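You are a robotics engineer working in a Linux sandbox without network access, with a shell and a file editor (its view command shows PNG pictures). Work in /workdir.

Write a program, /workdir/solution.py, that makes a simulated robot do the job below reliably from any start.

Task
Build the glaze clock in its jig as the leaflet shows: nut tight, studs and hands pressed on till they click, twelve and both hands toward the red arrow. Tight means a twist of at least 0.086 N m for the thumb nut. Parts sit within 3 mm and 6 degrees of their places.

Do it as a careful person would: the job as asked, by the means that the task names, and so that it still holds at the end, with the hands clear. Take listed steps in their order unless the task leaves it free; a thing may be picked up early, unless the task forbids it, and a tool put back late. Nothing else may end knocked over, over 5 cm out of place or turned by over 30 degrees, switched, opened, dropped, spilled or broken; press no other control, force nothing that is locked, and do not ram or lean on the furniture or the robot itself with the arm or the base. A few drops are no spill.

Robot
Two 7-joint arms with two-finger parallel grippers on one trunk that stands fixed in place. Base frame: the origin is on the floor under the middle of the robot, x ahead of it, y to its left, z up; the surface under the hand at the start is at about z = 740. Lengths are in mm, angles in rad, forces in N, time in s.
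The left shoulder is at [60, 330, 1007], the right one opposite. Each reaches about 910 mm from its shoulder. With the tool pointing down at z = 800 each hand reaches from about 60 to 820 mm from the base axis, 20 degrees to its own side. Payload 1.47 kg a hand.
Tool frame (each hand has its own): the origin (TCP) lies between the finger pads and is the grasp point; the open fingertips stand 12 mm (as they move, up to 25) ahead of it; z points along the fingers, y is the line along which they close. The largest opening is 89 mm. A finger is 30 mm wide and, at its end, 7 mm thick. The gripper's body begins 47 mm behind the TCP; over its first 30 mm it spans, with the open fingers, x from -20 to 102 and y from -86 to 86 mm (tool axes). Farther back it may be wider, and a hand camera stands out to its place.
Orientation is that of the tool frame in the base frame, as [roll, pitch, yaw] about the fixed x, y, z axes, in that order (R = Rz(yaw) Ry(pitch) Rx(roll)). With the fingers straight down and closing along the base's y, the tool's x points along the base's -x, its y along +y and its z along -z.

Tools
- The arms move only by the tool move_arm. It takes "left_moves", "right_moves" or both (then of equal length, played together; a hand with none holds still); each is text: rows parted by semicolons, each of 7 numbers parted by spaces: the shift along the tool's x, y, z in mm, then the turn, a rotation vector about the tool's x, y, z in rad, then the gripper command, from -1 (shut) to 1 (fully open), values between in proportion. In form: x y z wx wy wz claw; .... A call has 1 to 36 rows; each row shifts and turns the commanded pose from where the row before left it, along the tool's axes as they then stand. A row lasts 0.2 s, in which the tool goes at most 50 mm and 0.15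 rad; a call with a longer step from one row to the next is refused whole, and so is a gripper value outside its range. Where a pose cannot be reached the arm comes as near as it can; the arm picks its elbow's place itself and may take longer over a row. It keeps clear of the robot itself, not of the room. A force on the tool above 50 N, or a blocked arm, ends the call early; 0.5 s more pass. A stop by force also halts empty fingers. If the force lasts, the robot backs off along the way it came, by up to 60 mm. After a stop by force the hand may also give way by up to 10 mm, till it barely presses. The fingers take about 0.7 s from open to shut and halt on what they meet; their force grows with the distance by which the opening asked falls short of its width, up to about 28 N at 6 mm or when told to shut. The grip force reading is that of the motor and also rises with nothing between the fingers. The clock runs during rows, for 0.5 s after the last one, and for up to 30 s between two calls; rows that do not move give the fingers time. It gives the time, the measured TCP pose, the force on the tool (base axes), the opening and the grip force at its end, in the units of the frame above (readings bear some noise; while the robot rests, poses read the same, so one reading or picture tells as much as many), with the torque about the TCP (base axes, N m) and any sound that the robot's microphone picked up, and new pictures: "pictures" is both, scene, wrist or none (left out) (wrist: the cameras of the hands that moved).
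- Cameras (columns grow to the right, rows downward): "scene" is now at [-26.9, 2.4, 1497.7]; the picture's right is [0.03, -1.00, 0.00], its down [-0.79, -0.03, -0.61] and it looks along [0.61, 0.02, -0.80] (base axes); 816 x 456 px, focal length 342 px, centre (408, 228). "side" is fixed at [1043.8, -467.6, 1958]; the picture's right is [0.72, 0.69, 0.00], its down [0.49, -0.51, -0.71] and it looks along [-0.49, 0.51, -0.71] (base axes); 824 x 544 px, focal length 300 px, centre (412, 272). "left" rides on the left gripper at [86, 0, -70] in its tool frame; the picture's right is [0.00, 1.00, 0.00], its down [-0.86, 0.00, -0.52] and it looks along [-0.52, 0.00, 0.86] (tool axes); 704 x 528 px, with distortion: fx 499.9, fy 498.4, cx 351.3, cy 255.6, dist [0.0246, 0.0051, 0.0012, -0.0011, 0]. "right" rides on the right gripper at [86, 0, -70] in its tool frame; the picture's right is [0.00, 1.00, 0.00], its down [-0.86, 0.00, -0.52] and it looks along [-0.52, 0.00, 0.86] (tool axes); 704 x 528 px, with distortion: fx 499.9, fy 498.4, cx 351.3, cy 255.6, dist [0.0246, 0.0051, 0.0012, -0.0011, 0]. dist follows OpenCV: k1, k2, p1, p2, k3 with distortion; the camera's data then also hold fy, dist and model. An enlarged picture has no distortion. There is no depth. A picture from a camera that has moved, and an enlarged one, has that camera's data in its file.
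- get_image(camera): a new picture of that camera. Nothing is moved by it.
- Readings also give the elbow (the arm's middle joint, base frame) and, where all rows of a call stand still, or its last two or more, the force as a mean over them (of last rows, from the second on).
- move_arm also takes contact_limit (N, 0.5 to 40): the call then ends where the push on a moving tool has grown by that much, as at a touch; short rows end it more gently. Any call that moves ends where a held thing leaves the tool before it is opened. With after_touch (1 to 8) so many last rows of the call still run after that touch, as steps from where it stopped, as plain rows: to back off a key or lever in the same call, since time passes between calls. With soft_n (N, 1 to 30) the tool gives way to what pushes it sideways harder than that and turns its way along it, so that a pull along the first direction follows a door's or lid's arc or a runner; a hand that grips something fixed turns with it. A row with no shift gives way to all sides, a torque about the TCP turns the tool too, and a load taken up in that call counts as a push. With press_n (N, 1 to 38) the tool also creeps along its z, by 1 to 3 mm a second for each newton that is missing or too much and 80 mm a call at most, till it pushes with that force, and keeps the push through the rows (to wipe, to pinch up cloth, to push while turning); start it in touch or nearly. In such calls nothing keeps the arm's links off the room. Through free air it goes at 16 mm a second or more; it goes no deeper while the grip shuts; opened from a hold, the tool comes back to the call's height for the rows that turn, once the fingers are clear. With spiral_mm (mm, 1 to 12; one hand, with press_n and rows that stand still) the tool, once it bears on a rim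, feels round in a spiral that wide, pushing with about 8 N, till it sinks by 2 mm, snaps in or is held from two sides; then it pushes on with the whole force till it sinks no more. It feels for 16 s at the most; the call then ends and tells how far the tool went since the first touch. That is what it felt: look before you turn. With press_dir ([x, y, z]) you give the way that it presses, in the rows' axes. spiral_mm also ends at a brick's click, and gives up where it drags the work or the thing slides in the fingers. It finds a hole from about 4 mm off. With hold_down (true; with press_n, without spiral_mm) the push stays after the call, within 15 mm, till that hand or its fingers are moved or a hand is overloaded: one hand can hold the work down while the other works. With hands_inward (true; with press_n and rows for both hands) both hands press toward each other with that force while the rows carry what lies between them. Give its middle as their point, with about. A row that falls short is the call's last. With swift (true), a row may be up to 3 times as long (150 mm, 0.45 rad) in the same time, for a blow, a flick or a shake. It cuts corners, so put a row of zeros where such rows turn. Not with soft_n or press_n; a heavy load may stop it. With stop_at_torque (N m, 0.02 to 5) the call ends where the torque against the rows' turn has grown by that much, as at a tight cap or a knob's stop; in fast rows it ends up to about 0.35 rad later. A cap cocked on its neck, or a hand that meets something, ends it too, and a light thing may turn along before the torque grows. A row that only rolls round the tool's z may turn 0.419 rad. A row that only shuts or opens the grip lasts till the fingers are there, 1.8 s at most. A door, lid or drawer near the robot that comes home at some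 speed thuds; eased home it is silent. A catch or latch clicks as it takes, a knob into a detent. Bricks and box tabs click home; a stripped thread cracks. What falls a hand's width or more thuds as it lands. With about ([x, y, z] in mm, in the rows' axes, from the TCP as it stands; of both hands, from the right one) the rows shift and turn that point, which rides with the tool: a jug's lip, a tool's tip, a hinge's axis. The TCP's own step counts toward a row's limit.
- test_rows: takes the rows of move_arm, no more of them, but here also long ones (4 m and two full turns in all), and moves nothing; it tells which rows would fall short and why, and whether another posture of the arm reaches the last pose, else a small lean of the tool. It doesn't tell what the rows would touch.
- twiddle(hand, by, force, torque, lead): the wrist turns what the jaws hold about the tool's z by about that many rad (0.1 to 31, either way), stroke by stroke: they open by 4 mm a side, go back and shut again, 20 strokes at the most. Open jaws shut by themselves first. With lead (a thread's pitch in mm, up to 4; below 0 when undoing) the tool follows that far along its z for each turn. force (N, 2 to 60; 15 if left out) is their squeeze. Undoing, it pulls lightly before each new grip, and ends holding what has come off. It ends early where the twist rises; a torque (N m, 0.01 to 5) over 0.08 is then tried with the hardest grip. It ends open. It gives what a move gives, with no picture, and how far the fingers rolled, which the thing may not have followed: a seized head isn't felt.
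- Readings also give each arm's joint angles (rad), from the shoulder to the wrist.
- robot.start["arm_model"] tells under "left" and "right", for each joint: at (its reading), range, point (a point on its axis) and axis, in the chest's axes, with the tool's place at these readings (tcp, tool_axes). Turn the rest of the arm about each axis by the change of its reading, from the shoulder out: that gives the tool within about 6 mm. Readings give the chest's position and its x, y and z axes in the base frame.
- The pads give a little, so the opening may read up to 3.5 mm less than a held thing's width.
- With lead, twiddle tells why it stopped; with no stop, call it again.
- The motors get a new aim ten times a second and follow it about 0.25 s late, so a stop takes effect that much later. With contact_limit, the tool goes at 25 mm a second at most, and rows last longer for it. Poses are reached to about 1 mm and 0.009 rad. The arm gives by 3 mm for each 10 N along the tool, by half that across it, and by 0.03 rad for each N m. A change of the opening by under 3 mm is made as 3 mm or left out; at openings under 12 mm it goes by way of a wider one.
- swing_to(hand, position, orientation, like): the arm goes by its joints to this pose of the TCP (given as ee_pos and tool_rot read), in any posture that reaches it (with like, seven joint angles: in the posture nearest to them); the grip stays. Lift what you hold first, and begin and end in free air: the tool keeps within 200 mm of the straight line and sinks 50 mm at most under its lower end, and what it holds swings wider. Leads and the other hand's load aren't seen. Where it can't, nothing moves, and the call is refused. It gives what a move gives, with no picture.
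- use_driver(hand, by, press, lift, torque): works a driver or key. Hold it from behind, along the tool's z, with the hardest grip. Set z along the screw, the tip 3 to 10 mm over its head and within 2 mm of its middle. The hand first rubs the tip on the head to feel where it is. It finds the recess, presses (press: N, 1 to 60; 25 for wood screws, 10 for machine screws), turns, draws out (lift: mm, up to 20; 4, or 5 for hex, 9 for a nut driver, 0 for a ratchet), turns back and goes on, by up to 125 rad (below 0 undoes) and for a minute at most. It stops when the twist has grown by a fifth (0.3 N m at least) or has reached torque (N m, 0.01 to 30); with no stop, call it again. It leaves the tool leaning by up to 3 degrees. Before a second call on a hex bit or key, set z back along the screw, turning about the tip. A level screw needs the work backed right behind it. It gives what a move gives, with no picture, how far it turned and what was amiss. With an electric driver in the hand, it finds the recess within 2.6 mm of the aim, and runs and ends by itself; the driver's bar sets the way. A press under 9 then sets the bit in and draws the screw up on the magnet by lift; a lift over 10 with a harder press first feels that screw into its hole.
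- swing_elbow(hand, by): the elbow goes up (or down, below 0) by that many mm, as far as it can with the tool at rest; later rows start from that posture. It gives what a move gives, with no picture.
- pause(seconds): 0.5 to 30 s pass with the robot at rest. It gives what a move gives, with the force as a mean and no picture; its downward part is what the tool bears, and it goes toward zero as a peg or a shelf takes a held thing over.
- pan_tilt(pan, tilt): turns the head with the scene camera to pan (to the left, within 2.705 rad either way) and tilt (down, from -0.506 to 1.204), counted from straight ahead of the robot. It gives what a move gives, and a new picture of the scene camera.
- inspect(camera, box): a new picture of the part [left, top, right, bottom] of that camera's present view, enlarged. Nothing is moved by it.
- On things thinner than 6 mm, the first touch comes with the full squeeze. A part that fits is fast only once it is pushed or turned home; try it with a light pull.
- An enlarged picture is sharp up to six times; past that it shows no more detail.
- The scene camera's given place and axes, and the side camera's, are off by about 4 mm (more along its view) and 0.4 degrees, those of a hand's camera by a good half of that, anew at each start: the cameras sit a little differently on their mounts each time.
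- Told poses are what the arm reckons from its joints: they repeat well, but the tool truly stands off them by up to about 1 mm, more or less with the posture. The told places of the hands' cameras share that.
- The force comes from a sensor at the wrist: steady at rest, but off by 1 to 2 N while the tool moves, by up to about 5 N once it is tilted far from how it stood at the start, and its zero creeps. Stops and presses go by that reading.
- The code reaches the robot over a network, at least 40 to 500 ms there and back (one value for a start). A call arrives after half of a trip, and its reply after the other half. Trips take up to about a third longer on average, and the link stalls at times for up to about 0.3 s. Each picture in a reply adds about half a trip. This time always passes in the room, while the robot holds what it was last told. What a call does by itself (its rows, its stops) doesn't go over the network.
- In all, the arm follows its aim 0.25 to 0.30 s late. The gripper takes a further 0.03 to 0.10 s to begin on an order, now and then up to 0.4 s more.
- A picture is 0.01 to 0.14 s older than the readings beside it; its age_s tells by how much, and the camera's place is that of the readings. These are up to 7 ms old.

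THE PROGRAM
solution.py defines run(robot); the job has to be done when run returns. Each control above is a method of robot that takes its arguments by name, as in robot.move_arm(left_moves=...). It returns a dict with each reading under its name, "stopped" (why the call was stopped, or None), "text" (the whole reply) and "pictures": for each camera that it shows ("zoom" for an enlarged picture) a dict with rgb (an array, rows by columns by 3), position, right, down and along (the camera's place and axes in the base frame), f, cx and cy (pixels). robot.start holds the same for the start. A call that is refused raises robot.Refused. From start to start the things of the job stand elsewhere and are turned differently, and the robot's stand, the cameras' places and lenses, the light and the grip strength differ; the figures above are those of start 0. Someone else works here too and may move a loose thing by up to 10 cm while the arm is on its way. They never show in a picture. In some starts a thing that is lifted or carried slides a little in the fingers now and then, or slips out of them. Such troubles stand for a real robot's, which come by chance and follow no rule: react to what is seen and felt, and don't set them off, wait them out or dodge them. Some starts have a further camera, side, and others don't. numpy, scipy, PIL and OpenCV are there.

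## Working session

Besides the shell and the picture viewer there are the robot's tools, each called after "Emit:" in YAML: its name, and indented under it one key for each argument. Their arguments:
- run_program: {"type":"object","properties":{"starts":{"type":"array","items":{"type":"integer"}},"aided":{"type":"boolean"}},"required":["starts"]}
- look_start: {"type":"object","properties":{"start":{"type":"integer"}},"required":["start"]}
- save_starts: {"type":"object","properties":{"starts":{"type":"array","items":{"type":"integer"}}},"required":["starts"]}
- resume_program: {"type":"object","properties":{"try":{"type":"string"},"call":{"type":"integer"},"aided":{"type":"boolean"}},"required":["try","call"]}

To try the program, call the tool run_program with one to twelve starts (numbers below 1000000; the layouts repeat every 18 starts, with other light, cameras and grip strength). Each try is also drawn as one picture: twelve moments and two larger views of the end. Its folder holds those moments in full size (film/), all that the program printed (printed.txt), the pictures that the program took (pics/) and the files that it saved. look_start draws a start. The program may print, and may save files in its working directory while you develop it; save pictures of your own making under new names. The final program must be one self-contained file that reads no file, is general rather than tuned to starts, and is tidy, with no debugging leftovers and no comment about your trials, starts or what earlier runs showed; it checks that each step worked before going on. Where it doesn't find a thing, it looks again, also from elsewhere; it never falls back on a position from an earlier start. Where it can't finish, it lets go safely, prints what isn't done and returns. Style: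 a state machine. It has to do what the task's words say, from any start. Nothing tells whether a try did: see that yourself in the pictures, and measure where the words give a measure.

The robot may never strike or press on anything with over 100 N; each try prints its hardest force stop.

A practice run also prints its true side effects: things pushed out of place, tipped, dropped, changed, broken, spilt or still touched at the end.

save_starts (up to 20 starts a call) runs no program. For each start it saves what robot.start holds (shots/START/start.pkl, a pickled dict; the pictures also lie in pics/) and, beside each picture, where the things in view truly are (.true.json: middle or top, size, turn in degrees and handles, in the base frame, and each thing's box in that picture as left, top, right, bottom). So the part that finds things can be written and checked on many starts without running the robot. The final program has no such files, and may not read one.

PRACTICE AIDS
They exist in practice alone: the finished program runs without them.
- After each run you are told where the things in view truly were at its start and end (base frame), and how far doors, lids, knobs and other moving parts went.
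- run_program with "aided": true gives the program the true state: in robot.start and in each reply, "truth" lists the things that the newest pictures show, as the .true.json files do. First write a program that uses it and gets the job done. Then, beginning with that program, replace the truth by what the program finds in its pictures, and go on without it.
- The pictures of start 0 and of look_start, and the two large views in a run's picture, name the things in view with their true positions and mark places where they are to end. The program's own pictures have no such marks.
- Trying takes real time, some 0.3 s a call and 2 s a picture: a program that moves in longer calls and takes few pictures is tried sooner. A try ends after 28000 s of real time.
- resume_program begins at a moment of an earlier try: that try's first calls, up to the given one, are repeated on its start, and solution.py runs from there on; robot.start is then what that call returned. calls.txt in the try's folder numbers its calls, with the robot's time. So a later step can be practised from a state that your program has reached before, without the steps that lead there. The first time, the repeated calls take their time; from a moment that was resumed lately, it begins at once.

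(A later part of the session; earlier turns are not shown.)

```bash
cd /workdir && cat src/40_parts.py
```

```text
# --------------------------------------------------------------------------
# The things of the job: their shapes, and how to find them in pictures
# --------------------------------------------------------------------------

TABLE_Z = 740.0
HERE = np.eye(4)


@dataclass(eq=False)
class Board:
    """A wooden board on the table, with its frame in the middle of its top."""
    name: str
    half_x: float
    half_y: float
    thickness: float
    marks: tuple = ()         # more of its template
    standing: tuple = ()      # (x, y, half width, height) of what stands on it

    def template(self):
        return [("wood", grid(self.half_x - 5, self.half_y - 5, 36), 1.0),
                ("table", border(self.half_x + 13, self.half_y + 7, 25), 0.7), *self.marks]

    def outline(self, eye):
        top = Solid(HERE, self.half_x - 0.3, self.half_y - 0.3, 4, -1, -0.5)
        return hull_outline(eye, top.hull(), 8)

    def solids(self, frame):
        return [Solid(frame, self.half_x, self.half_y, 4, -self.thickness, 0)] + [
            Solid(frame @ pose((x, y, 0)), half, half, 6, 0, height)
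            for x, y, half, height in self.standing]

    def find(self, plan, yaws, allowed=True):
        frame, score = plan.match(self.template(), yaws, 4, allowed)
        frame = pose(plan.views[0].slide(place(frame), TABLE_Z + self.thickness), frame[:3, :3])
        fit = fit_outline(plan.views, frame, self.outline, [8, 8, 0, 0, 0, .12], [10, 6, 3, 2], 1.0)
        return fit.frame if score > 0.6 else None


POST_X, POST_YS, POST_HEIGHT = -20, (69, 23, -23, -69), 8.0
JIG = Board("jig", 110, 75, 12, (("red", [(93, -5), (93, 5), (97, 0)], 0.4),),
            ((0, 0, 38, 15), *[(x, y, 7, 16) for x in (-50, 50) for y in (-50, 50)]))
RACK = Board("rack", 40, 120, 12)
TRAY = Board("tray", 40, 94, 10, (("dark", [(-5, -23), (5, -23), (-5, -69), (10, -69)], 0.2),),
             tuple((POST_X, y, 6, POST_HEIGHT + 4) for y in POST_YS))
BOARDS = (JIG, RACK, TRAY)

CASE_HALF, CASE_HEIGHT = 28.0, 16.0
BUSH_RADIUS, BUSH_TOP = 4.0, 33.0
PIPE_RADIUS, PIPE_TOP = 2.65, 42.0
PIN_RADIUS, PIN_TOP = 1.5, 50.0


class Movement:
    """Its frame lies under its shaft, with x toward the hanger."""
    name = "movement"
    caught = 4.0
    play = (2, 2, 1.5, .03, .03, .08)         # how it may shift and turn in the fingers
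    template = [("case", grid(23, 23, 12), 1.0), ("case", border(36, 36, 12), -0.8)]
    case = Solid(HERE, CASE_HALF, CASE_HALF, 6, 0.5, CASE_HEIGHT - 0.5).hull()
    stages = ((BUSH_RADIUS, CASE_HEIGHT, BUSH_TOP - 1), (PIPE_RADIUS, BUSH_TOP + 1, PIPE_TOP - 1),
              (PIN_RADIUS, PIPE_TOP + 1, PIN_TOP - 1))
    lettering = np.array([(x, y, CASE_HEIGHT) for x in (-19.5, -18, -16.5) for y in range(-18, 19)])

    def outline(self, eye):
        """The case, and the straight sides of the bush, the pipe and the pin."""
        shaft = joined([hull_outline(eye, turned_points([(radius, low), (radius, high)]), 0.8)
                        for radius, low, high in self.stages])
        return joined([hull_outline(eye, self.case, 3), chosen(shaft, np.abs(shaft[1][:, 2]) > 0.9)])

    def solids(self, frame):
        return [Solid(frame, CASE_HALF, CASE_HALF, 6, 0, CASE_HEIGHT),
                Solid(frame @ pose(37 * X), 9, 10, 0, 0, CASE_HEIGHT),
                cylinder(frame, BUSH_RADIUS, 0, PIN_TOP)]

    def spot(self, views, low, high, floor, allowed):
        plan = Plan(views, low, high, floor + CASE_HEIGHT - 3, 2.0)
        top, score = plan.match(self.template, all_yaws(6)[:15], 2.0, allowed(plan))
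        return pose(at_height(place(top), floor), top[:3, :3]) if score > 0.5 else None

    def measure(self, view, frame):
        """The lettering on the case lies opposite the hanger."""
        def brightness(frame):
            shade = view.colours(apply(frame, self.lettering)).min(1).reshape(3, -1).max(0)
            return np.sort(shade)[:-10].mean()

        fit = fit_outline([view], frame, self.outline, [4, 4, 0, 0, 0, .1], [5, 3, 2, 1, 0.6])
        turns = [fit.frame @ flat_pose((0, 0, 0), yaw) for yaw in all_yaws(90)]
        return max(turns, key=brightness) if fit.share > 0.55 else None


DIAL_THICKNESS = 6.4
RIM_INSIDE, RIM_OUTSIDE, RIM_TOP = 78.0, 86.0, 13.6
HOLE_CIRCLE, RING_RADIUS = 61.0, 12.5
HOLES = np.array([HOLE_CIRCLE * toward(-hour * math.tau / 12) for hour in range(12)])


class Face:
    """Its frame lies in the middle of its dial, with x toward the twelve."""
    name = "face"
    caught = 5.0
    play = (2, 2, 6, .08, .08, .03)
    template = [(colour, ring(9, 4, hole), 1.0) for colour, hole in zip(HOURS, HOLES)]
    rings = joined([circle(hole, RING_RADIUS, 20) for hole in HOLES])

    def outline(self, eye):
        """The coloured rings, as far as the rim does not hide them."""
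        at_rim = self.rings[0] + (eye - self.rings[0]) * RIM_TOP / max(eye[2], RIM_TOP + 1)
        return chosen(self.rings, np.hypot(at_rim[:, 0], at_rim[:, 1]) < RIM_INSIDE - 1.5)

    def solids(self, frame):
        return [cylinder(frame, RIM_OUTSIDE, -DIAL_THICKNESS, RIM_TOP)]

    def spot(self, views, low, high, floor, allowed):
        plan = Plan(views, low, high, floor + DIAL_THICKNESS, 2.5)
        frame, score = plan.match(self.template, all_yaws(5), 2.5, allowed(plan))
        return frame if score > 0.35 else None

    def measure(self, view, frame):
        fit = fit_outline([view], frame, self.outline, [4, 4, 1, 0, 0, .08], [4, 2, 0.8, 0.5])
        return fit.frame if fit.share > 0.5 else None


MOVEMENT, FACE = Movement(), Face()

STUD_RADIUS, STUD_TOP = 8.0, 15.0
PEG_RADIUS, PEG_LENGTH = 3.4, 5.6
HEAD_POINTS = turned_points([(8, 0), (7.8, 10.5), (7.4, 12), (6.2, 13.6), (4.4, 14.5), (2, 15)])
PEG_POINTS = turned_points([(2.3, -PEG_LENGTH), (PEG_RADIUS, -3.8), (PEG_RADIUS, 0)], 16)
STUD_POINTS = np.concatenate([HEAD_POINTS, PEG_POINTS])
STUD_MIDDLE = 6.8 * Z
LYING = math.radians(91.5)
PEG_DOWN = np.diag([1.0, -1.0, -1.0])         # a stud's axes in a tool that points to its peg


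def head_outline(eye):
    return hull_outline(eye, HEAD_POINTS, 1.0)


def resting_stud(view, middle, yaw, tilt, floor):
    """A stud that touches the floor, with the middle of its head in line of sight with a point."""
    rotation = turn(yaw * Z) @ turn(tilt * Y)
    lowest = ((STUD_POINTS - STUD_MIDDLE) @ rotation[2]).min()
    return pose(view.slide(middle, floor - lowest) - rotation @ STUD_MIDDLE, rotation)


def stud_layer(tones, colour):
    own = 3 * tones.like(colour)
    rivals = sum(tones.like(paint) for paint in HOURS + BACKGROUND if paint != colour)
    return own / (own + rivals + 0.02)


class StudPatch:
    """The pixels round a stud, to judge how well a pose of it explains them."""

    def __init__(self, view, middle, colour):
        self.view = view
        self.step = view.scale(middle) / 2
        self.first = view.project(middle) - 36 * self.step
        span = np.arange(73) * self.step
        pixels = self.first + np.stack(np.meshgrid(span, span), -1)
        tones, shown = Tones(view.balanced(pixels)), view.shows(pixels)
        head, table = stud_layer(tones, colour), tones.bare_table()
        self.head = (head - 0.25 - 0.5 * table) * shown
        grey = tones.chance("grey", BACKGROUND + tuple(c for c in HOURS if c != "white"))
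        self.peg = self.head if colour == "white" else 2 * (grey - 0.35) * shown

    def region(self, frame, points):
        cells = (self.view.project(apply(frame, points)) - self.first) / self.step
        hull = cv2.convexHull(np.rint(16 * cells).astype(np.int32))
        return cv2.fillConvexPoly(np.zeros(self.head.shape, np.uint8), hull, 1, shift=4) > 0

    def score(self, frame):
        head, peg = self.region(frame, HEAD_POINTS), self.region(frame, PEG_POINTS)
        if apply(inverse(frame), place(self.view.camera))[2] < 0:
            head &= ~peg
        else:
            peg &= ~head
        return (self.head[head].sum() + self.peg[peg].sum()) / 700


class Stud:
    """Its frame lies in its shoulder, with z from the peg to the dome."""
    caught = 4.0
    play = (2, .3, 1, 0, .04, 0)

    def __init__(self, hour):
        self.colour, self.hole = HOURS[hour], HOLES[hour]
        self.name = self.colour + " stud"

    def outline(self, eye):
        head, peg = head_outline(eye), hull_outline(eye, PEG_POINTS, 0.7)
        peg = chosen(peg, (peg[0][:, 2] < -0.4) & ~behind(peg[0], eye, STUD_RADIUS + 0.4, 0, 12))
        hidden = behind(head[0], eye, PEG_RADIUS + 0.7, -PEG_LENGTH, 0.4)
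        return joined([chosen(head, ~hidden), peg])

    def solids(self, frame):
        return [cylinder(frame, STUD_RADIUS, 0, STUD_TOP - 1),
                cylinder(frame, PEG_RADIUS, -PEG_LENGTH, 0)]

    def fit(self, view, middle, floor):
        """Its pose where it rests about there, and a score for that; lying is the likeliest."""
        patch = StudPatch(view, middle, self.colour)
        results = []
        for tilt, step, tries in ((LYING, 15, 4), (0.8, 30, 1), (2.0, 20, 2), (2.6, 30, 2),
                                  (3.1, 360, 1)):
            lying = tilt == LYING
            spread = [0, 2, 2, .3, 0, 0] if lying else [2, 2, 2, .3, .2, 0]
            guesses = [resting_stud(view, middle, yaw, tilt, floor) for yaw in all_yaws(step)]
            for frame in sorted(guesses, key=patch.score, reverse=True)[:tries]:
                for reaches in ([2.5, 2, 1.5], [1.2, 0.8, 0.5]):
                    fit = fit_outline([view], frame, self.outline, spread, reaches)
                    axis = fit.frame[:3, 2]
                    frame = resting_stud(view, apply(fit.frame, STUD_MIDDLE), heading(axis),
                                         LYING if lying else angle_between(axis, Z), floor)
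                results.append((frame, patch.score(frame) + 0.6 * fit.share + 0.07 * lying))
        return max(results, key=lambda result: result[1])


STUDS = tuple(Stud(hour) for hour in range(12))


def spot_studs(plan, studs, allowed, possible):
    """Gives each of these studs the spot that suits its colour best, and no spot to two.

    allowed marks the cells that may show a stud, possible those where its middle may lie.
    """
    scores = [plan.spots(stud_layer(plan.tones, stud.colour) * plan.seen * allowed, 7, 11, 15)
              * possible for stud in studs]
    peaks = [peak for score in scores for peak in plan.peaks(score, 4, 14)]
    spots = []
    for point, _ in sorted(peaks, key=lambda peak: -peak[1]):
        if all(flat_distance(point, spot) > 11 for spot in spots):
            spots.append(point)
    near = np.ones((5, 5), np.uint8)
    merit = np.array([cv2.dilate(score, near)[plan.index(spots)] for score in scores])
    rows, columns = linear_sum_assignment(-np.log(np.maximum(merit, 0) + 0.05))
    return [(studs[row], spots[column], merit[row, column]) for row, column in zip(rows, columns)]


BLADE_HEIGHT = 2.5


@dataclass(eq=False)
class Fitting:
    """A part that goes onto the shaft; its frame lies under its hub, with x along a blade."""
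    name: str
    paint: str
    radius: float
    height: float
    hole: float           # radius of the hole in its top
    tips: float           # height of the fingertips over its underside when it is held
    seat: float           # height of its place over the dial
    caught: float         # it stops lower than this over its place once the shaft is in its hole
    blade: tuple = ()     # (distance from the hub's middle, half width)

    def outline(self, eye):
        hub = hull_outline(eye, turned_points([(self.radius, 0), (self.radius, self.height)]), 1.2)
        if self.hole:
            return joined([hub, circle(self.height * Z, self.hole, 14)])
        if not self.blade:
            return hub
        blade = hull_outline(eye, np.array([(x, side * half, BLADE_HEIGHT) for x, half in self.blade
                                            for side in (-1, 1)]), 1.5)
        return joined([chosen(hub, (hub[0][:, 0] < 0) | (np.abs(hub[0][:, 1]) > 3)),
                       chosen(blade, (blade[0][:, 0] > self.radius + 2)
                              & ~behind(blade[0], eye, self.radius + 1, 0, self.height))])

    def solids(self, frame):
        solids = [cylinder(frame, self.radius, 0, self.height)]
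        if self.blade:
            half = self.blade[-1][0] / 2
            solids.append(Solid(frame @ pose(half * X), half, 4, 4, 1, BLADE_HEIGHT + 0.5))
        return solids

    @property
    def play(self):
        return 1.5, .3, .7, 0, .03, .05 if self.blade else 0

    @property
    def template(self):
        parts = [(self.paint, ring(0.72 * self.radius, 8), 1.0),
                 (self.paint, ring(self.radius + 4, 12), -0.8)]
        if self.blade:
            along = np.linspace(14, self.blade[-1][0] - 8, 5)
            parts += [("dark", [(x, 0) for x in along], 1.0),
                      ("dark", [(x, y) for x in along for y in (-9, 9)], -0.8)]
        return parts

    def spot(self, views, low, high, floor, allowed):
        plan = Plan(views, low, high, floor + self.height / 2, 1.5)
        top, score = plan.match(self.template, all_yaws(6 if self.blade else 360), 1.2, allowed(plan))
        return pose(at_height(place(top), floor), top[:3, :3]) if score > 0.45 else None

    def measure(self, view, frame):
        fit = fit_outline([view], frame, self.outline, [3, 3, 0, 0, 0, .1 if self.blade else 0],
                          [4, 2, 1, 0.5])
        return fit.frame if fit.share > 0.5 else None


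WASHER = Fitting("washer", "brass", 12, 2, 0, -2.2, 0, 5.5)
NUT = Fitting("nut", "brass", 9.6, 8, 4.2, 1.5, 2, 7.3)
HOUR_HAND = Fitting("hour hand", "dark", 6.5, 8, 0, 1.5, 11, 4.5, ((4, 2), (23, 4.5), (34, 0)))
MINUTE_HAND = Fitting("minute hand", "brass", 6.5, 10, 0, 1.5, 20, 4, ((4, 1.7), (35, 3), (50, 0)))
FITTINGS = (WASHER, NUT, HOUR_HAND, MINUTE_HAND)

LEAFLET_ORDER = (MOVEMENT, FACE, WASHER, NUT, *STUDS, HOUR_HAND, MINUTE_HAND)
```

```bash
cd /workdir && cat src/50_bench.py src/60_arm.py
```

```text
# --------------------------------------------------------------------------
# What lies where on the bench
# --------------------------------------------------------------------------

WORK_LOW, WORK_HIGH = np.array([-245.0, -545.0]), np.array([230.0, 545.0])   # from the jig


class Leaflets:
    """The tall cards behind the work, by the ground that they cover or hide."""

    def __init__(self, plan, taken):
        free = cv2.morphologyEx(np.uint8((plan.layer("table") > 0.5) | taken), cv2.MORPH_OPEN,
                                np.ones((5, 5), np.uint8))
        _, labels, stats, _ = cv2.connectedComponentsWithStats(free)
        table = labels == 1 + stats[1:, cv2.CC_STAT_AREA].argmax()
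        beyond = np.cumsum(table[::-1], axis=0)[::-1] == 0
        beyond[:len(beyond) // 2] = False
        beyond = cv2.morphologyEx(np.uint8(beyond), cv2.MORPH_OPEN, np.ones((1, 19), np.uint8))
        self.plan = plan
        self.depth = plan.cell * (cv2.distanceTransform(beyond, cv2.DIST_L2, 5)
                                  - cv2.distanceTransform(1 - beyond, cv2.DIST_L2, 5))

    def distance(self, points):
        """They lean, so something high may come a little way over their feet."""
        lean = np.clip((points[..., 2] - TABLE_Z) / 2.3, 0, 30)
        outside = np.maximum(points[..., 0] - self.plan.points[-1, 0, 0], 0)
        return lean - self.depth[self.plan.index(points)] - outside


class Bench:
    """The last known frame of every thing that no hand holds, and the room that they leave."""

    def __init__(self):
        self.frames = {}
        self.fitted = []
        self.leaflets = None

    def __getitem__(self, thing):
        return self.frames[thing]

    def __setitem__(self, thing, frame):
        self.frames[thing] = frame

    def solids(self, without=()):
        return [solid for thing, frame in self.frames.items() if thing not in without
                for solid in thing.solids(frame)]

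    def loose_studs(self):
        return [stud for stud in STUDS if stud not in self.fitted]

    def area(self):
        return self[JIG][:2, 3] + WORK_LOW, self[JIG][:2, 3] + WORK_HIGH

    def clearance(self, points, without=()):
        """The distance of each point from the nearest thing, the table itself aside."""
        room = np.full(points.shape[:-1], 60.0)
        flat = points.reshape(-1, 3)
        low, high = flat.min(0), flat.max(0)
        for solid in self.solids(without):
            outside = np.maximum(np.maximum(low - place(solid.frame), place(solid.frame) - high), 0)
            if np.linalg.norm(outside) < math.hypot(solid.half_x, solid.half_y) + 80:
                room = np.minimum(room, solid.distance(points))
        return room if self.leaflets is None else np.minimum(room, self.leaflets.distance(points))

    def cover(self, plan, without=(), above=TABLE_Z, margin=1.0):
        """The cells of a plan that things higher than that stand on or hide."""
        taken = np.zeros(plan.seen.shape, bool)
        for solid in self.solids(without):
            hull = solid.hull(margin)
            if hull[:, 2].max() > above + 1:
                taken |= plan.covered(hull)
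        return taken

    def floors(self):
        """What a loose part may lie on: the table (None), a board or the dial."""
        return [None] + [thing for thing in (*BOARDS, FACE) if thing in self.frames]

    def floor_height(self, floor):
        return TABLE_Z if floor is None else self[floor][2, 3]

    def floor_under(self, point):
        under = [floor for floor in self.floors()[1:] if self.floor_height(floor) < point[2] and
                 floor.solids(self[floor])[0].distance(at_height(point, self[floor][2, 3] - 3)) < 0]
        return max(under, key=self.floor_height, default=None)

    def ground(self, plan, floor, part):
        """The cells of a plan where that floor lies open to view, but for loose studs and a part."""
        if floor is None:
            low, high = self.area()
            inside = np.all((plan.points[..., :2] > low) & (plan.points[..., :2] < high), -1)
            inside &= self.leaflets.distance(at_height(plan.points, TABLE_Z)) > -18
        else:
            level = at_height(plan.points, self.floor_height(floor) - 3)
            inside = floor.solids(self[floor])[0].distance(level) < 0
        hidden = self.cover(plan, (part, floor, *self.loose_studs()), self.floor_height(floor))
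        return inside & ~hidden

    def spot_studs(self, views, low, high, floor):
        plan = Plan(views, low, high, self.floor_height(floor) + STUD_RADIUS, 1.5)
        possible = plan.disc_mean(plan.seen, 13) > 0.9
        if floor is None:
            possible &= plan.disc_mean(plan.layer("table"), 24) > 0.12
            possible &= self.leaflets.distance(plan.points) > -3
        return spot_studs(plan, self.loose_studs(), self.ground(plan, floor, None), possible)

    def take_stock(self, views):
        """Notes roughly where the loose parts lie, from far pictures."""
        for fitting, y in zip(FITTINGS, POST_YS):
            self[fitting] = self[TRAY] @ pose((POST_X, y, POST_HEIGHT))
        self.map_leaflets(views)
        for part in (FACE, MOVEMENT):
            frame = part.spot(views, *self.area(), TABLE_Z,
                              lambda plan: self.ground(plan, None, part))
            if frame is not None:
                self[part] = frame
                self.map_leaflets(views)
        for stud, spot, merit in self.spot_studs(views, *self.area(), None):
            note(f"stud {stud.name} {np.round(spot)} {merit:.2f}")
            if merit > 0.3:
                self[stud] = pose(spot - STUD_MIDDLE)

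    def map_leaflets(self, views):
        plan = Plan(views, *self.area(), TABLE_Z + 1, 2)
        self.leaflets = Leaflets(plan, self.cover(plan, STUDS))

    def see_studs(self, view, centre, half, floor=None, wanted=None):
        """Measures the loose studs that a near picture shows; tells which they were."""
        seen = []
        for stud, spot, merit in self.spot_studs([view], centre[:2] - half, centre[:2] + half, floor):
            expected = stud in self.frames and flat_distance(spot, place(self[stud])) < 25
            if merit > (0.35 if expected else 0.45 if stud is wanted else 0.65):
                frame, score = stud.fit(view, spot, self.floor_height(floor))
                note(f"      saw {stud.name} {np.round(place(frame), 1)} axis {np.round(frame[:3, 2], 2)} merit {merit:.2f} score {score:.2f}")
                if score > 0.9:
                    self[stud] = frame
                    seen.append(stud)
        return seen

    def see(self, view, part, centre, half, floor=None):
        """Measures a loose part if a near picture shows it on that floor; tells whether it did."""
        if isinstance(part, Stud):
            return part in self.see_studs(view, centre, half, floor, part)
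        frame = part.spot([view], centre[:2] - half, centre[:2] + half, self.floor_height(floor),
                          lambda plan: self.ground(plan, floor, part))
        frame = None if frame is None else part.measure(view, frame)
        if frame is not None:
            self[part] = frame
        return frame is not None



# --------------------------------------------------------------------------
# One arm
# --------------------------------------------------------------------------

ROWS_IN_A_CALL = 36
FAST, CAREFUL, FEELING = 46.0, 20.0, 3.0          # mm in a row
SHUT = 0.0


class Setback(Exception):
    """A step did not work out; it may work when it is tried again."""


class OutOfReach(Setback):
    """No arm can take up a pose."""


@dataclass
class Load:
    """What a hand holds."""
    part: object
    held: np.ndarray      # its frame in the tool frame
    source: np.ndarray    # the tool's pose when it was taken
    width: float

    def points(self):
        points = [solid.hull()[::2] for solid in self.part.solids(self.held)]
        if self.part is FACE:
            points.append(apply(self.held, at_height(grid(56, 56, 8), -DIAL_THICKNESS)))
        return np.concatenate(points)


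class Chain:
    """The arm's joints, to know what it reaches with its elbow up."""

    def __init__(self, start, side):
        model, chest = start["arm_model"][side], np.array(start["chest axes"]).T
        self.angles, self.limits = np.array(model["at"]), np.array(model["range"])
        self.points = np.array(model["point"]) @ chest.T + start["chest position"]
        self.axes = unit(np.array(model["axis"]) @ chest.T)
        self.tool = pose(chest @ model["tcp"] + start["chest position"],
                         Rotation.from_matrix(chest @ np.array(model["tool_axes"]).T).as_matrix())
        self.shoulder = self.points[0]

    def forward(self, angles):
        frame, points, axes = np.eye(4), [], []
        for point, axis, change in zip(self.points, self.axes, angles - self.angles):
            points.append(apply(frame, point))
            axes.append(frame[:3, :3] @ axis)
            rotation = turn(axis * change)
            frame = frame @ pose(point - rotation @ point, rotation)
        return frame @ self.tool, np.array(points), np.array(axes)

    def solve(self, target):
        """The joint angles for a pose of the tool, or None."""
        wrist = place(target) - 200 * target[:3, 2] - self.shoulder
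        angles = np.array([np.sign(self.axes[0, 2]) * heading(wrist), 0.4, 0, 1.7, 0, 1.3, 0])
        tool, _, axes = self.forward(angles)
        left = tool[:3, :3].T @ target[:3, :3]
        angles[6] = (math.atan2(left[1, 0] - left[0, 1], left[0, 0] + left[1, 1])
                     * np.sign(axes[6] @ tool[:3, 2]))
        free = [0, 1, 3, 4, 5, 6]
        for _ in range(40):
            tool, points, axes = self.forward(angles)
            error = np.r_[(place(target) - place(tool)) / 300,
                          turn_vector(target[:3, :3] @ tool[:3, :3].T)]
            if np.abs(error).max() < 3e-4:
                angles[6] = wrap(angles[6])
                within = (angles > self.limits[:, 0] + 0.12) & (angles < self.limits[:, 1] - 0.12)
                return angles if within.all() else None
            rates = np.r_[np.cross(axes, place(tool) - points).T / 300, axes.T][:, free]
            step = rates.T @ np.linalg.solve(rates @ rates.T + 3e-4 * np.eye(6), error)
            angles[free] += step * min(1, 0.5 / np.abs(step).max())
        return None


class Arm:
    """Moves one hand, and keeps track of the pose and the opening last asked of it."""

    def __init__(self, robot, readings, side):
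        self.robot, self.readings, self.side = robot, readings, side
        self.sign = 1 if side == "left" else -1
        self.chain = Chain(robot.start, side)
        self.aim, self.opening = self.tool, self.width
        self.told_mount = inverse(self.tool) @ told_camera(robot.start["pictures"][side])
        self.mount, self.mount_share, self.gain = self.told_mount, 0.0, None
        self.load, self.clicks = None, 0

    @property
    def tool(self):
        return pose(self.readings[self.side + "_ee_pos"],
                    Rotation.from_euler("xyz", self.readings[self.side + "_tool_rot"]).as_matrix())

    @property
    def width(self):
        return float(self.readings[self.side + "_width"])

    def call(self, control, **arguments):
        try:
            reply = getattr(self.robot, control)(**arguments)
        except self.robot.Refused as refusal:
            raise Setback(f"{control} was refused: {refusal}") from refusal
        self.readings.update(reply)
        heard = [line for line in reply["text"].splitlines() if line.startswith("heard")]
        self.clicks += any("snap" in line or "click" in line for line in heard)
        return reply

    def nears(self, target):
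        """A quick first test of reach."""
        return np.linalg.norm(place(target) - 200 * target[:3, 2] - self.chain.shoulder) < 800

    def reaches(self, target, spare=8.0):
        outward = toward(heading(place(target) - self.chain.shoulder))
        return self.nears(target) and self.chain.solve(shifted(target, spare * outward)) is not None

    def facing(self, point):
        """The yaw of the tool there that leaves the wrist in the middle of its range."""
        return heading(point - self.chain.shoulder)

    def posture(self, frame):
        """A tool's lean from straight down, and its roll away from the middle of the range."""
        lean = turn_onto(-Z, frame[:3, 2])
        return turn_vector(lean), wrap(heading(lean.T @ frame[:3, 0]) - self.facing(place(frame)))

    def between(self, first, last, step):
        """Poses on the straight way from first to last, one a row; the wrist never winds over."""
        (lean, roll), (end_lean, end_roll) = self.posture(first), self.posture(last)
        near = np.linalg.norm(turn_vector(first[:3, :3].T @ last[:3, :3])) < 0.5
        if near:
            end_roll = roll + wrap(end_roll - roll)
        swing = wrap(self.facing(place(last)) - self.facing(place(first)))
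        turning = np.linalg.norm(end_lean - lean) + abs(end_roll - roll + swing)
        count = math.ceil(max(np.linalg.norm(place(last) - place(first)) / step,
                              turning / (0.14 * min(1.0, step / CAREFUL)), 1e-3))
        yaw = self.facing(place(first)) + roll
        return [pose(place(first) + part * (place(last) - place(first)),
                     turn(lean + part * (end_lean - lean))
                     @ pointing_down(yaw + part * (end_roll - roll + swing)))
                for part in np.arange(1, count + 1) / count]

    def play(self, poses, **options):
        """Runs one row for each pose; gives the reply."""
        for first in range(0, len(poses), ROWS_IN_A_CALL):
            rows = []
            for target in poses[first:first + ROWS_IN_A_CALL]:
                step, self.aim = inverse(self.aim) @ target, target
                numbers = (*place(step), *turn_vector(step[:3, :3]), self.opening / 44.5 - 1)
                rows.append(" ".join(f"{number:.5f}" for number in numbers))
            reply = self.call("move_arm", **{self.side + "_moves": "; ".join(rows)}, **options)
            if reply["stopped"] or "press_n" in options:
                self.aim = self.tool
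                break
        return reply

    def move(self, *targets, step=FAST, opening=None):
        """Goes through free air by these poses."""
        if opening is not None:
            self.opening = opening
        poses = [self.aim]
        for target in targets:
            poses += self.between(poses[-1], target, step)
        reply = self.play(poses[1:])
        for _ in range(3):
            if reply["stopped"]:
                raise Setback(f"the {self.side} arm was {reply['stopped']}")
            miss = inverse(self.aim) @ self.tool
            turned = turn_vector(miss[:3, :3])
            if np.linalg.norm(place(miss)) < 1.6 and np.linalg.norm(turned) < 0.015:
                self.aim = self.aim @ pose(0.4 * place(miss), turn(0.4 * turned))
                return
            reply = self.play([self.aim])
            self.aim = self.tool
            if not reply["stopped"]:
                reply = self.play(self.between(self.aim, targets[-1], CAREFUL))
        self.aim = self.tool
        raise Setback(f"the {self.side} arm fell short of its goal")

    def swing(self, target):
        """Goes by the joints, into the posture with the elbow up."""
        angles = self.chain.solve(target)
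        orientation = Rotation.from_matrix(target[:3, :3]).as_euler("xyz")
        self.call("swing_to", hand=self.side, position=place(target).tolist(),
                  orientation=orientation.tolist(), like=angles.tolist())
        self.aim = target

    def feel_to(self, target, force=5.0):
        """Goes slowly to a pose, or till it touches; tells how far from the pose it ended."""
        self.play(self.between(self.aim, target, FEELING), contact_limit=force)
        return float(np.linalg.norm(place(self.tool) - place(target)))

    def grip(self, opening):
        self.opening = opening
        self.play([self.aim])
        return self.width

    def holds(self, width):
        return max(width - 4.5, 1.5) < self.width < width + 3

    def back_off(self, way):
        """Leaves the work in one quick row, and finds out where a press has left its aim."""
        self.play([shifted(self.aim, way)])
        if np.linalg.norm(place(self.aim) - place(self.tool)) > 1.2:
            self.aim = self.tool

    def press(self, force, rows=3, spiral=None):
        """Pushes straight down; gives the reply."""
        options = {"press_n": force, "press_dir": (self.aim[:3, :3].T @ -Z).round(4).tolist()}
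        if spiral:
            options["spiral_mm"] = spiral
        return self.play([self.aim] * rows, **options)

    def calibrate(self, picture):
        """Learns the camera's true place and its white balance, if the picture shows them."""
        mount, share = find_mount(picture)
        if share > max(self.mount_share, 0.4):
            self.mount, self.mount_share = mount, share
        gain = table_gain(picture)
        if gain is not None:
            self.gain = gain

    def view(self, calibrating=False):
        """A new picture of the hand's camera."""
        picture = self.call("get_image", camera=self.side)["pictures"][self.side]
        if calibrating:
            self.calibrate(picture)
        tool = told_camera(picture) @ inverse(self.told_mount)
        view = View(picture, tool @ self.mount, 1 / 255 if self.gain is None else self.gain)
        for side in (-1, 1):
            view.hide(apply(tool, finger_corners(self.width, side)))
        return view
```

```bash
cd /workdir && cat src/70_crew.py src/75_handling.py
```

```text
# --------------------------------------------------------------------------
# Both arms at the bench: getting about, and looking
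# --------------------------------------------------------------------------

TRAVEL_HEIGHT = TABLE_Z + 82


def scene_tiles(view, low, high, columns, rows):
    """Boxes of the scene picture that together show this part of the table."""
    boxes = []
    for x0, x1 in zip(*[np.linspace(low[0], high[0], rows + 1)[i:] for i in (0, 1)]):
        corners = view.project([(x, y, TABLE_Z + up) for x in (x0, x1) for y in (low[1], high[1])
                                for up in (0, 20)])
        (left, top), (right, bottom) = np.clip([corners.min(0), corners.max(0)], 0, view.size)
        edges = np.linspace(left, right, columns + 1)
        for first, last in zip(edges, edges[1:]):
            width = max(last - first + 6, (bottom - top + 4) * view.size[0] / view.size[1])
            half = np.minimum(width * view.size / view.size[0], view.size) / 2
            middle = np.clip([(first + last) / 2, (top + bottom) / 2], half, view.size - half)
            boxes.append([int(value) for value in (*(middle - half), *(middle + half))])
    return boxes


class Crew:
    """The two arms and the head, with what they know of the bench."""

    def __init__(self, robot):
        readings = dict(robot.start)
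        self.arms = [Arm(robot, readings, side) for side in ("left", "right")]
        self.bench = Bench()
        self.failed_grips = []

    def other(self, arm):
        return self.arms[1 - self.arms.index(arm)]

    def nearest_first(self, point):
        return sorted(self.arms, key=lambda arm: flat_distance(point, arm.chain.shoulder))

    @staticmethod
    def parking(arm, height=960.0):
        spot = np.array([300.0, arm.sign * 420.0, height])
        return pose(spot, pointing_down(arm.facing(spot)))

    def route(self, arm, target, opening):
        """A low way to a pose on which the hand and its load keep clear of things."""
        points = hand_points(max(arm.width, opening), fine=False)
        if arm.load:
            points = np.concatenate([points, arm.load.points()])
        best = None
        for back, height in product((0, 50, 110), TRAVEL_HEIGHT + np.arange(0, 100, 16)):
            ends = [pose((end[0, 3] - back, end[1, 3], max(end[2, 3], height)), end[:3, :3])
                    for end in (arm.aim, target)]
            swept = np.array([apply(step, points)
                              for step in [ends[0]] + arm.between(*ends, CAREFUL)])
            room = min(self.bench.clearance(swept).min(), swept[..., 2].min() - TABLE_Z)
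            if best is None or room > best[0] + 1:
                best = room, [shifted(ends[0], back * X), *ends, shifted(ends[1], back * X)]
            if room > 10:
                break
        stops = [arm.aim]
        for stop in best[1] + [target]:
            if not np.allclose(stop, stops[-1], atol=1e-3):
                stops.append(stop)
        return stops[1:] or [target]

    def go(self, arm, target, opening=None):
        opening = arm.opening if opening is None else opening
        arm.move(*self.route(arm, target, opening), step=CAREFUL if arm.load else FAST,
                 opening=opening)

    def park(self, arm):
        if flat_distance(place(arm.aim), place(self.parking(arm))) > 20:
            self.go(arm, self.parking(arm))

    def travel(self, arm, target, opening=None):
        """Goes to a pose, once the other arm is out of the way."""
        self.park(self.other(arm))
        self.go(arm, target, opening)

    def lookouts(self, arm, point, distance):
        """Tool poses from which the camera looks down on a point, the best first."""
        points = hand_points(FULL_OPENING, fine=False)
        ways = product((0.33, 0.15, 0.55, 0.0), (0, 0.6, -0.6, 1.3, -1.3, 2.4, -2.4))
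        for pitch, roll in sorted(ways, key=lambda way: 3 * abs(way[0] - 0.33) + abs(way[1])):
            rotation = pointing_down(arm.facing(point) + roll, pitch)
            sight = rotation @ NOMINAL_MOUNT[:3, :3] @ unit([0, -0.1, 1])
            target = pose(point - distance * sight - rotation @ place(NOMINAL_MOUNT), rotation)
            line_of_sight = point - np.arange(30.0, 70.0, 10.0)[:, None] * sight
            if (self.bench.clearance(apply(target, points)).min() > 10 and arm.reaches(target)
                    and self.bench.clearance(line_of_sight, (MOVEMENT,)).min() > 7):
                yield target

    def look(self, point, distance, arms=None, calibrating=False):
        """A picture of that point from the first of these hands that can take one."""
        for further, arm in product((1.0, 1.4), arms or self.nearest_first(point)):
            for target in self.lookouts(arm, point, further * distance):
                self.travel(arm, target, FULL_OPENING)
                return arm.view(calibrating)
        raise OutOfReach(f"no camera can be brought over {np.round(point)}")

    def scene_view(self, box=None):
        if box is None:
            picture = self.arms[0].call("get_image", camera="scene")["pictures"]["scene"]
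        else:
            picture = self.arms[0].call("inspect", camera="scene", box=box)["pictures"]["zoom"]
        view = View(picture, gain=table_gain(picture))
        for arm in self.arms:
            view.hide(apply(arm.tool, hand_points(arm.width, fine=False)))
        return view

    def scene_close_ups(self):
        """Finds the jig, and takes enlarged pictures of the table round it."""
        overview = self.scene_view()
        if overview.gain is None:
            raise Setback("the table is not in view")
        jig = JIG.find(Plan([overview], (200, -700), (1000, 700), TABLE_Z + 12, 5), all_yaws(15))
        if jig is None:
            raise Setback("the jig is not in view")
        self.bench[JIG] = jig
        views = [self.scene_view(box) for box in scene_tiles(overview, *self.bench.area(), 3, 2)]
        gain = np.median([view.gain for view in [overview, *views] if view.gain is not None], 0)
        for view in views:
            view.gain = gain
        return views

    def measure_board(self, board):
        known = self.bench[board]
        view = self.look(place(known), 130 + 1.4 * max(board.half_x, board.half_y), calibrating=True)
        frame, _ = Plan.around([view], place(known), 160, 2).match(board.template(),
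                                                                   [yaw_of(known)], 3)
        fit = fit_outline([view], frame, board.outline, [6, 6, 0, 0, 0, .03], [6, 3, 1.5, 0.8], 0.5)
        note("board", view, fit, board.outline)
        if fit.share < 0.4:
            raise Setback(f"the {board.name} could not be measured")
        self.bench[board] = fit.frame
        return view

    def correct(self, views, told_jig):
        """Moves the scene camera's pictures so that they agree with the measured boards."""
        def outline(eye):
            parts = []
            for board in BOARDS:
                frame = inverse(self.bench[JIG]) @ self.bench[board]
                points, directions = board.outline(apply(inverse(frame), eye))
                parts.append((apply(frame, points), directions @ frame[:3, :3].T))
            return joined(parts)

        fit = fit_outline(views, told_jig, outline, [6, 6, 6, .007, .007, .007], [6, 4, 2, 1], 0.6)
        for view in views:
            view.camera = self.bench[JIG] @ inverse(fit.frame) @ view.camera

    def measure_face(self, view, loose=()):
        """Where the mounted face is, as this hand's camera has it."""
        hiding = [solid for part in self.bench.fitted if isinstance(part, Stud) or part in FITTINGS
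                  for solid in part.solids(self.bench[part])]
        fit = fit_outline([view.less([*hiding, *loose])], self.bench[FACE], FACE.outline,
                          [2, 2, 1, 0, 0, .04], [3, 2, 1, 0.5])
        note(f"      face shift {np.round(place(fit.frame) - place(self.bench[FACE]), 2)} share {fit.share:.2f}/{fit.seen}")
        if fit.share < 0.45:
            raise Setback("the face does not show where it should")
        return fit.frame


# --------------------------------------------------------------------------
# Ways of taking a part
# --------------------------------------------------------------------------

@dataclass(eq=False)
class Grip:
    """A pose of the tool in which its fingers shut on a part."""
    cost: float
    arm: Arm
    tool: np.ndarray
    width: float
    gap: float = 10.0             # how much wider than the part the fingers come down
    slide: float = 0.0            # they come down that far along the tool's x, and slide back
    goal: np.ndarray = None       # the tool's pose with the part in its place

    @property
    def opening(self):
        return self.width + self.gap

    def landing(self, tool):
        return tool @ pose(self.slide * X)


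def fingers_at(point, yaw, width, pitch=0.0, along=0.0):
    """The tool whose fingertips reach down to a point's height, and lie over it that far along x."""
    rotation = pointing_down(yaw, pitch)
    rise = FINGER_HALF_WIDTH * abs(math.sin(pitch)) + along * math.sin(pitch)
    return pose(point + rise * Z - rotation @ (along, 0, tip_ahead(width)), rotation)


def strain(arm, tool):
    """A cost for rolling the wrist far from the middle of its range."""
    return 0.3 * arm.posture(tool)[1] ** 2


def movement_grips(arms, frame, seat):
    """By the bush."""
    for arm, yaw in product(arms, all_yaws(30)):
        grip = fingers_at((CASE_HEIGHT + 3) * Z, yaw, 2 * BUSH_RADIUS)
        yield Grip(strain(arm, frame @ grip) + strain(arm, seat @ grip) + 3 * arms.index(arm), arm,
                   frame @ grip, 2 * BUSH_RADIUS, 16, goal=seat @ grip)


def face_grips(arms, frame, seat):
    """By the rim."""
    width = RIM_OUTSIDE - RIM_INSIDE
    for arm, at, side in product(arms, all_yaws(15), (1, -1)):
        grip = fingers_at((RIM_INSIDE + width / 2) * toward(at) + 1.5 * Z, at + side * math.pi / 2,
                          width)
        yield Grip(strain(arm, frame @ grip) + strain(arm, seat @ grip) + 3 * arms.index(arm), arm,
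                   frame @ grip, width, 16, goal=seat @ grip)


def fitting_grips(arms, fitting, frame, seat, lowest):
    """By the hub, with a blade between the fingers; the fingertips stay above lowest."""
    width = 2 * fitting.radius
    tips = max(fitting.tips, lowest - frame[2, 3])
    for arm, pitch in product(arms, (0, 0.1, 0.2, 0.3)):
        if fitting.blade:
            yaws = [(yaw_of(frame) + flip, yaw_of(seat) + flip) for flip in (0, math.pi)]
        else:
            yaws = [(arm.facing(place(frame)) + roll, arm.facing(place(seat)))
                    for roll in all_yaws(20)]
        for pair in yaws:
            tool, goal = [fingers_at(place(end) + tips * Z, yaw, width, pitch, -9 * (pitch > 0))
                          for end, yaw in zip((frame, seat), pair)]
            yield Grip(strain(arm, tool) + strain(arm, goal) + 12 * pitch + 0.5 * arms.index(arm),
                       arm, tool, width, goal=goal)


def peg_grip(arm, frame, floor):
    """A lying stud by its peg, with the shoulder against the fingers' edges."""
    tool = fingers_at(at_height(place(frame), floor + 2.5), heading(-frame[:3, 2]), 2 * PEG_RADIUS,
                      along=0.8 - FINGER_HALF_WIDTH)
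    return Grip(-6, arm, tool, 2 * PEG_RADIUS, gap=5, slide=3.6)


def head_grips(arms, frame, floor):
    """A stud in any pose, only to lay it down elsewhere; best across its axis."""
    stances = [(0, along) for along in (0, 5, -5, 9, -9)] + [
        (side * pitch, -side * along) for side in (1, -1)
        for pitch, along in ((0.17, 4), (0.17, 9), (0.35, 11), (0.52, 12.5), (0.75, 14.5))]
    middle, axis = apply(frame, STUD_MIDDLE), frame[:3, 2]
    for yaw in heading(axis) + all_yaws(15):
        across = toward(yaw + math.pi / 2)
        reach = (apply(frame, STUD_POINTS) - middle) @ across
        centre = middle + across * (reach.max() + reach.min()) / 2
        skew = math.asin(min(abs(across @ axis), 1))
        for arm, (pitch, along) in product(arms, stances):
            tool = fingers_at(at_height(centre, floor + 1.8), yaw, np.ptp(reach), pitch, along)
            cost = (1.5 * abs(math.sin(2 * skew)) + 0.6 * skew + 3 * abs(pitch) + abs(along) / 12
                    + 0.5 * strain(arm, tool) + 0.7 * arms.index(arm))
            for gap, tight in ((9, 0), (5, 1.5)):
                yield Grip(cost + tight, arm, tool, np.ptp(reach), gap)


# --------------------------------------------------------------------------
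# Taking parts, and setting them down
# --------------------------------------------------------------------------

class Handlers(Crew):
    """The crew, handling parts."""

    def room(self, tool, opening, without=(), heights=(0, 6, 14, 30, 50)):
        """How clear of things a hand stays as it comes straight down to a pose."""
        points = apply(tool, hand_points(opening)) + np.array(heights)[:, None, None] * Z
        return min(self.bench.clearance(points, without).min(),
                   points[..., 2].min() - TABLE_Z + 5)

    def choose(self, part, grips):
        """The best of these grips: clear of things, in reach, and not one that has just failed."""
        best, least = None, math.inf
        for grip in sorted(grips, key=lambda grip: grip.cost):
            if grip.cost >= least:
                break
            ends = [tool for tool in (grip.tool, grip.goal) if tool is not None]
            if not all(grip.arm.nears(tool) for tool in ends):
                continue
            room = min(self.room(tool, grip.opening, (part,))
                       for tool in (grip.tool, grip.landing(grip.tool)))
            if grip.goal is not None and part is FACE:
                room = min(room, self.room(grip.goal, grip.opening, (part,)))
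            failures = sum(np.abs(tool - grip.tool)[:3].max(0) @ (1, 1, 1, 0.05) < 0.8
                           for tool in self.failed_grips)
            cost = grip.cost + 0.45 * max(5 - room, 0) ** 2 + 4 * failures
            if room > 0 and cost < least and all(grip.arm.reaches(lifted(tool, up))
                                                 for tool in ends for up in (0, 60)):
                best, least = grip, cost
                note(f"      grip cost {grip.cost:.1f} -> {cost:.1f} room {room:.1f} {grip.arm.side} slide {grip.slide} width {grip.width:.1f} gap {grip.gap} lean {np.linalg.norm(grip.arm.posture(grip.tool)[0]):.2f} roll {grip.arm.posture(grip.tool)[1]:.2f}")
        if best is None:
            raise Setback(f"no hand can get at the {part.name}")
        return best

    def take(self, part, grip):
        """Shuts the fingers on a part, after a last look from just above it."""
        arm, known = grip.arm, self.bench[part]
        wide = grip.opening + 28
        height = 30 if self.room(grip.tool, wide, (part,), (30, 45)) > 3 else 58
        self.travel(arm, lifted(grip.tool, height), wide)
        view = arm.view()
        turning = 0 if part in (WASHER, NUT) else 0.06
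        fit = fit_outline([view], known, part.outline, [2, 2, 0, 0, 0, turning], [3, 2, 1, 0.5],
                          axes=np.eye(3))
        note("take " + part.name, view, fit, part.outline)
        note(f"      moved by {np.round(place(fit.frame) - place(known), 2)}")
        if fit.share < 0.35:
            raise Setback(f"the {part.name} is no longer where it was")
        self.bench[part] = fit.frame
        self.failed_grips.append(grip.tool)
        tool = fit.frame @ inverse(known) @ grip.tool
        arm.opening = grip.opening
        arm.play([arm.aim])
        arm.move(lifted(grip.landing(tool), 20), step=CAREFUL)
        if arm.feel_to(grip.landing(tool)) > 2.5:
            raise Setback(f"the fingers met something beside the {part.name}")
        if grip.slide:
            arm.feel_to(tool)
        arm.grip(SHUT)
        if not arm.holds(grip.width):
            raise Setback(f"the fingers missed the {part.name}")
        arm.load = Load(part, inverse(tool) @ self.bench.frames.pop(part), tool, grip.width)

    def check_load(self, arm):
        if not arm.holds(arm.load.width):
            raise Setback(f"the {arm.load.part.name} has left the fingers")

    def show_load(self, arm, seat, height):
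        """Holds the load over its seat and measures how it lies in the fingers; gives the view."""
        load = arm.load
        self.travel(arm, lifted(seat, height) @ inverse(load.held))
        self.check_load(arm)
        view, tool = arm.view(), arm.tool
        fit = fit_outline([view], tool @ load.held, load.part.outline, load.part.play,
                          [4, 2, 1, 0.5], axes=tool[:3, :3])
        note("held " + load.part.name, view, fit, load.part.outline)
        note(f"      held change {np.round(place(inverse(tool) @ fit.frame) - place(load.held), 2)} {np.round(turn_vector((inverse(tool) @ fit.frame @ inverse(load.held))[:3, :3]), 3)}")
        if fit.share > 0.4:
            load.held = inverse(tool) @ fit.frame
        return view

    def lower(self, arm, seat, height):
        """Feels the load down onto its seat from that height; if it catches, it is eased in."""
        held, part = arm.load.held, arm.load.part
        arm.move(lifted(seat, height) @ inverse(held), step=CAREFUL)
        for easing in (None, 0, 3):
            if easing is not None:
                arm.press(6, spiral=easing)
            else:
                arm.feel_to(lifted(seat, -1.5) @ inverse(held), 3)
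            self.check_load(arm)
            note(f"      seat miss {np.round(place(inverse(seat) @ arm.tool @ held), 2)}")
            if (arm.tool @ held)[2, 3] - seat[2, 3] < part.caught:
                return
        raise Setback(f"the {part.name} does not go into its place")

    def let_go(self, arm, gap=10.0):
        """Opens the fingers, notes where the load is left, and rises clear of it."""
        load = arm.load
        self.bench[load.part], arm.load = arm.tool @ load.held, None
        arm.grip(load.width + gap)
        arm.back_off(45 * Z)

    def lay_down(self, arm, tool):
        """Sets the load down with the tool in that pose."""
        self.travel(arm, lifted(tool, 22))
        self.check_load(arm)
        arm.feel_to(tool, 3)
        self.let_go(arm, 6.0 if arm.load.part in STUDS else 10.0)

    def free_spots(self, near, picker):
        """Open places on the table where the picker can take a stud, the best first."""
        jig = self.bench[JIG]
        spots = at_height(grid(150, 420, 14) + jig[:2, 3] - (15, 0), TABLE_Z + 5)
        room = np.minimum(self.bench.clearance(spots),
                          np.linalg.norm(spots[:, :2] - jig[:2, 3], axis=1) - RIM_OUTSIDE - 8)
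        reach = np.linalg.norm((spots - picker.chain.shoulder)[:, :2], axis=1)
        cost = (np.linalg.norm(spots - near, axis=1) / 100 + np.maximum(56 - room, 0) / 4
                + np.maximum(np.abs(reach - 500) - 160, 0) / 5)
        return spots[np.argsort(cost)[:60]]

    def shift_stud(self, arm, picker):
        """Lays the held stud on its side in an open place, turned to suit the picker."""
        load = arm.load
        stud = load.source @ load.held
        body = np.concatenate([apply(load.held, STUD_POINTS), hand_points(load.width)])
        tipped = load.source[:3, :3]
        if abs(stud[2, 2]) > 0.8:
            tipped = tipped @ turn(-0.95 * np.sign(load.held[0, 3] + 1e-3) * Y)
        lowest = ((body - place(load.held)) @ tipped[2]).min()
        peg = heading(-tipped @ load.held[:3, 2])
        for spot in self.free_spots(place(stud), picker):
            ways = []
            for yaw in wrap(all_yaws(20)):
                rotation = turn(yaw * Z) @ tipped
                tool = pose(at_height(spot, TABLE_Z + 0.6 - lowest) - rotation @ place(load.held),
                            rotation)
                roll = abs(wrap(peg + yaw - picker.facing(spot)))
                ways.append((0.3 * abs(yaw) + strain(arm, tool) + 3 * max(roll - 1.9, 0), tool))
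            for cost, tool in sorted(ways, key=lambda way: way[0])[:6]:
                if (self.room(tool, load.width + 6) > 5
                        and arm.reaches(tool) and arm.reaches(lifted(tool, 60))):
                    return self.lay_down(arm, tool)
        raise Setback(f"there is no room to lay the {load.part.name} down")
```

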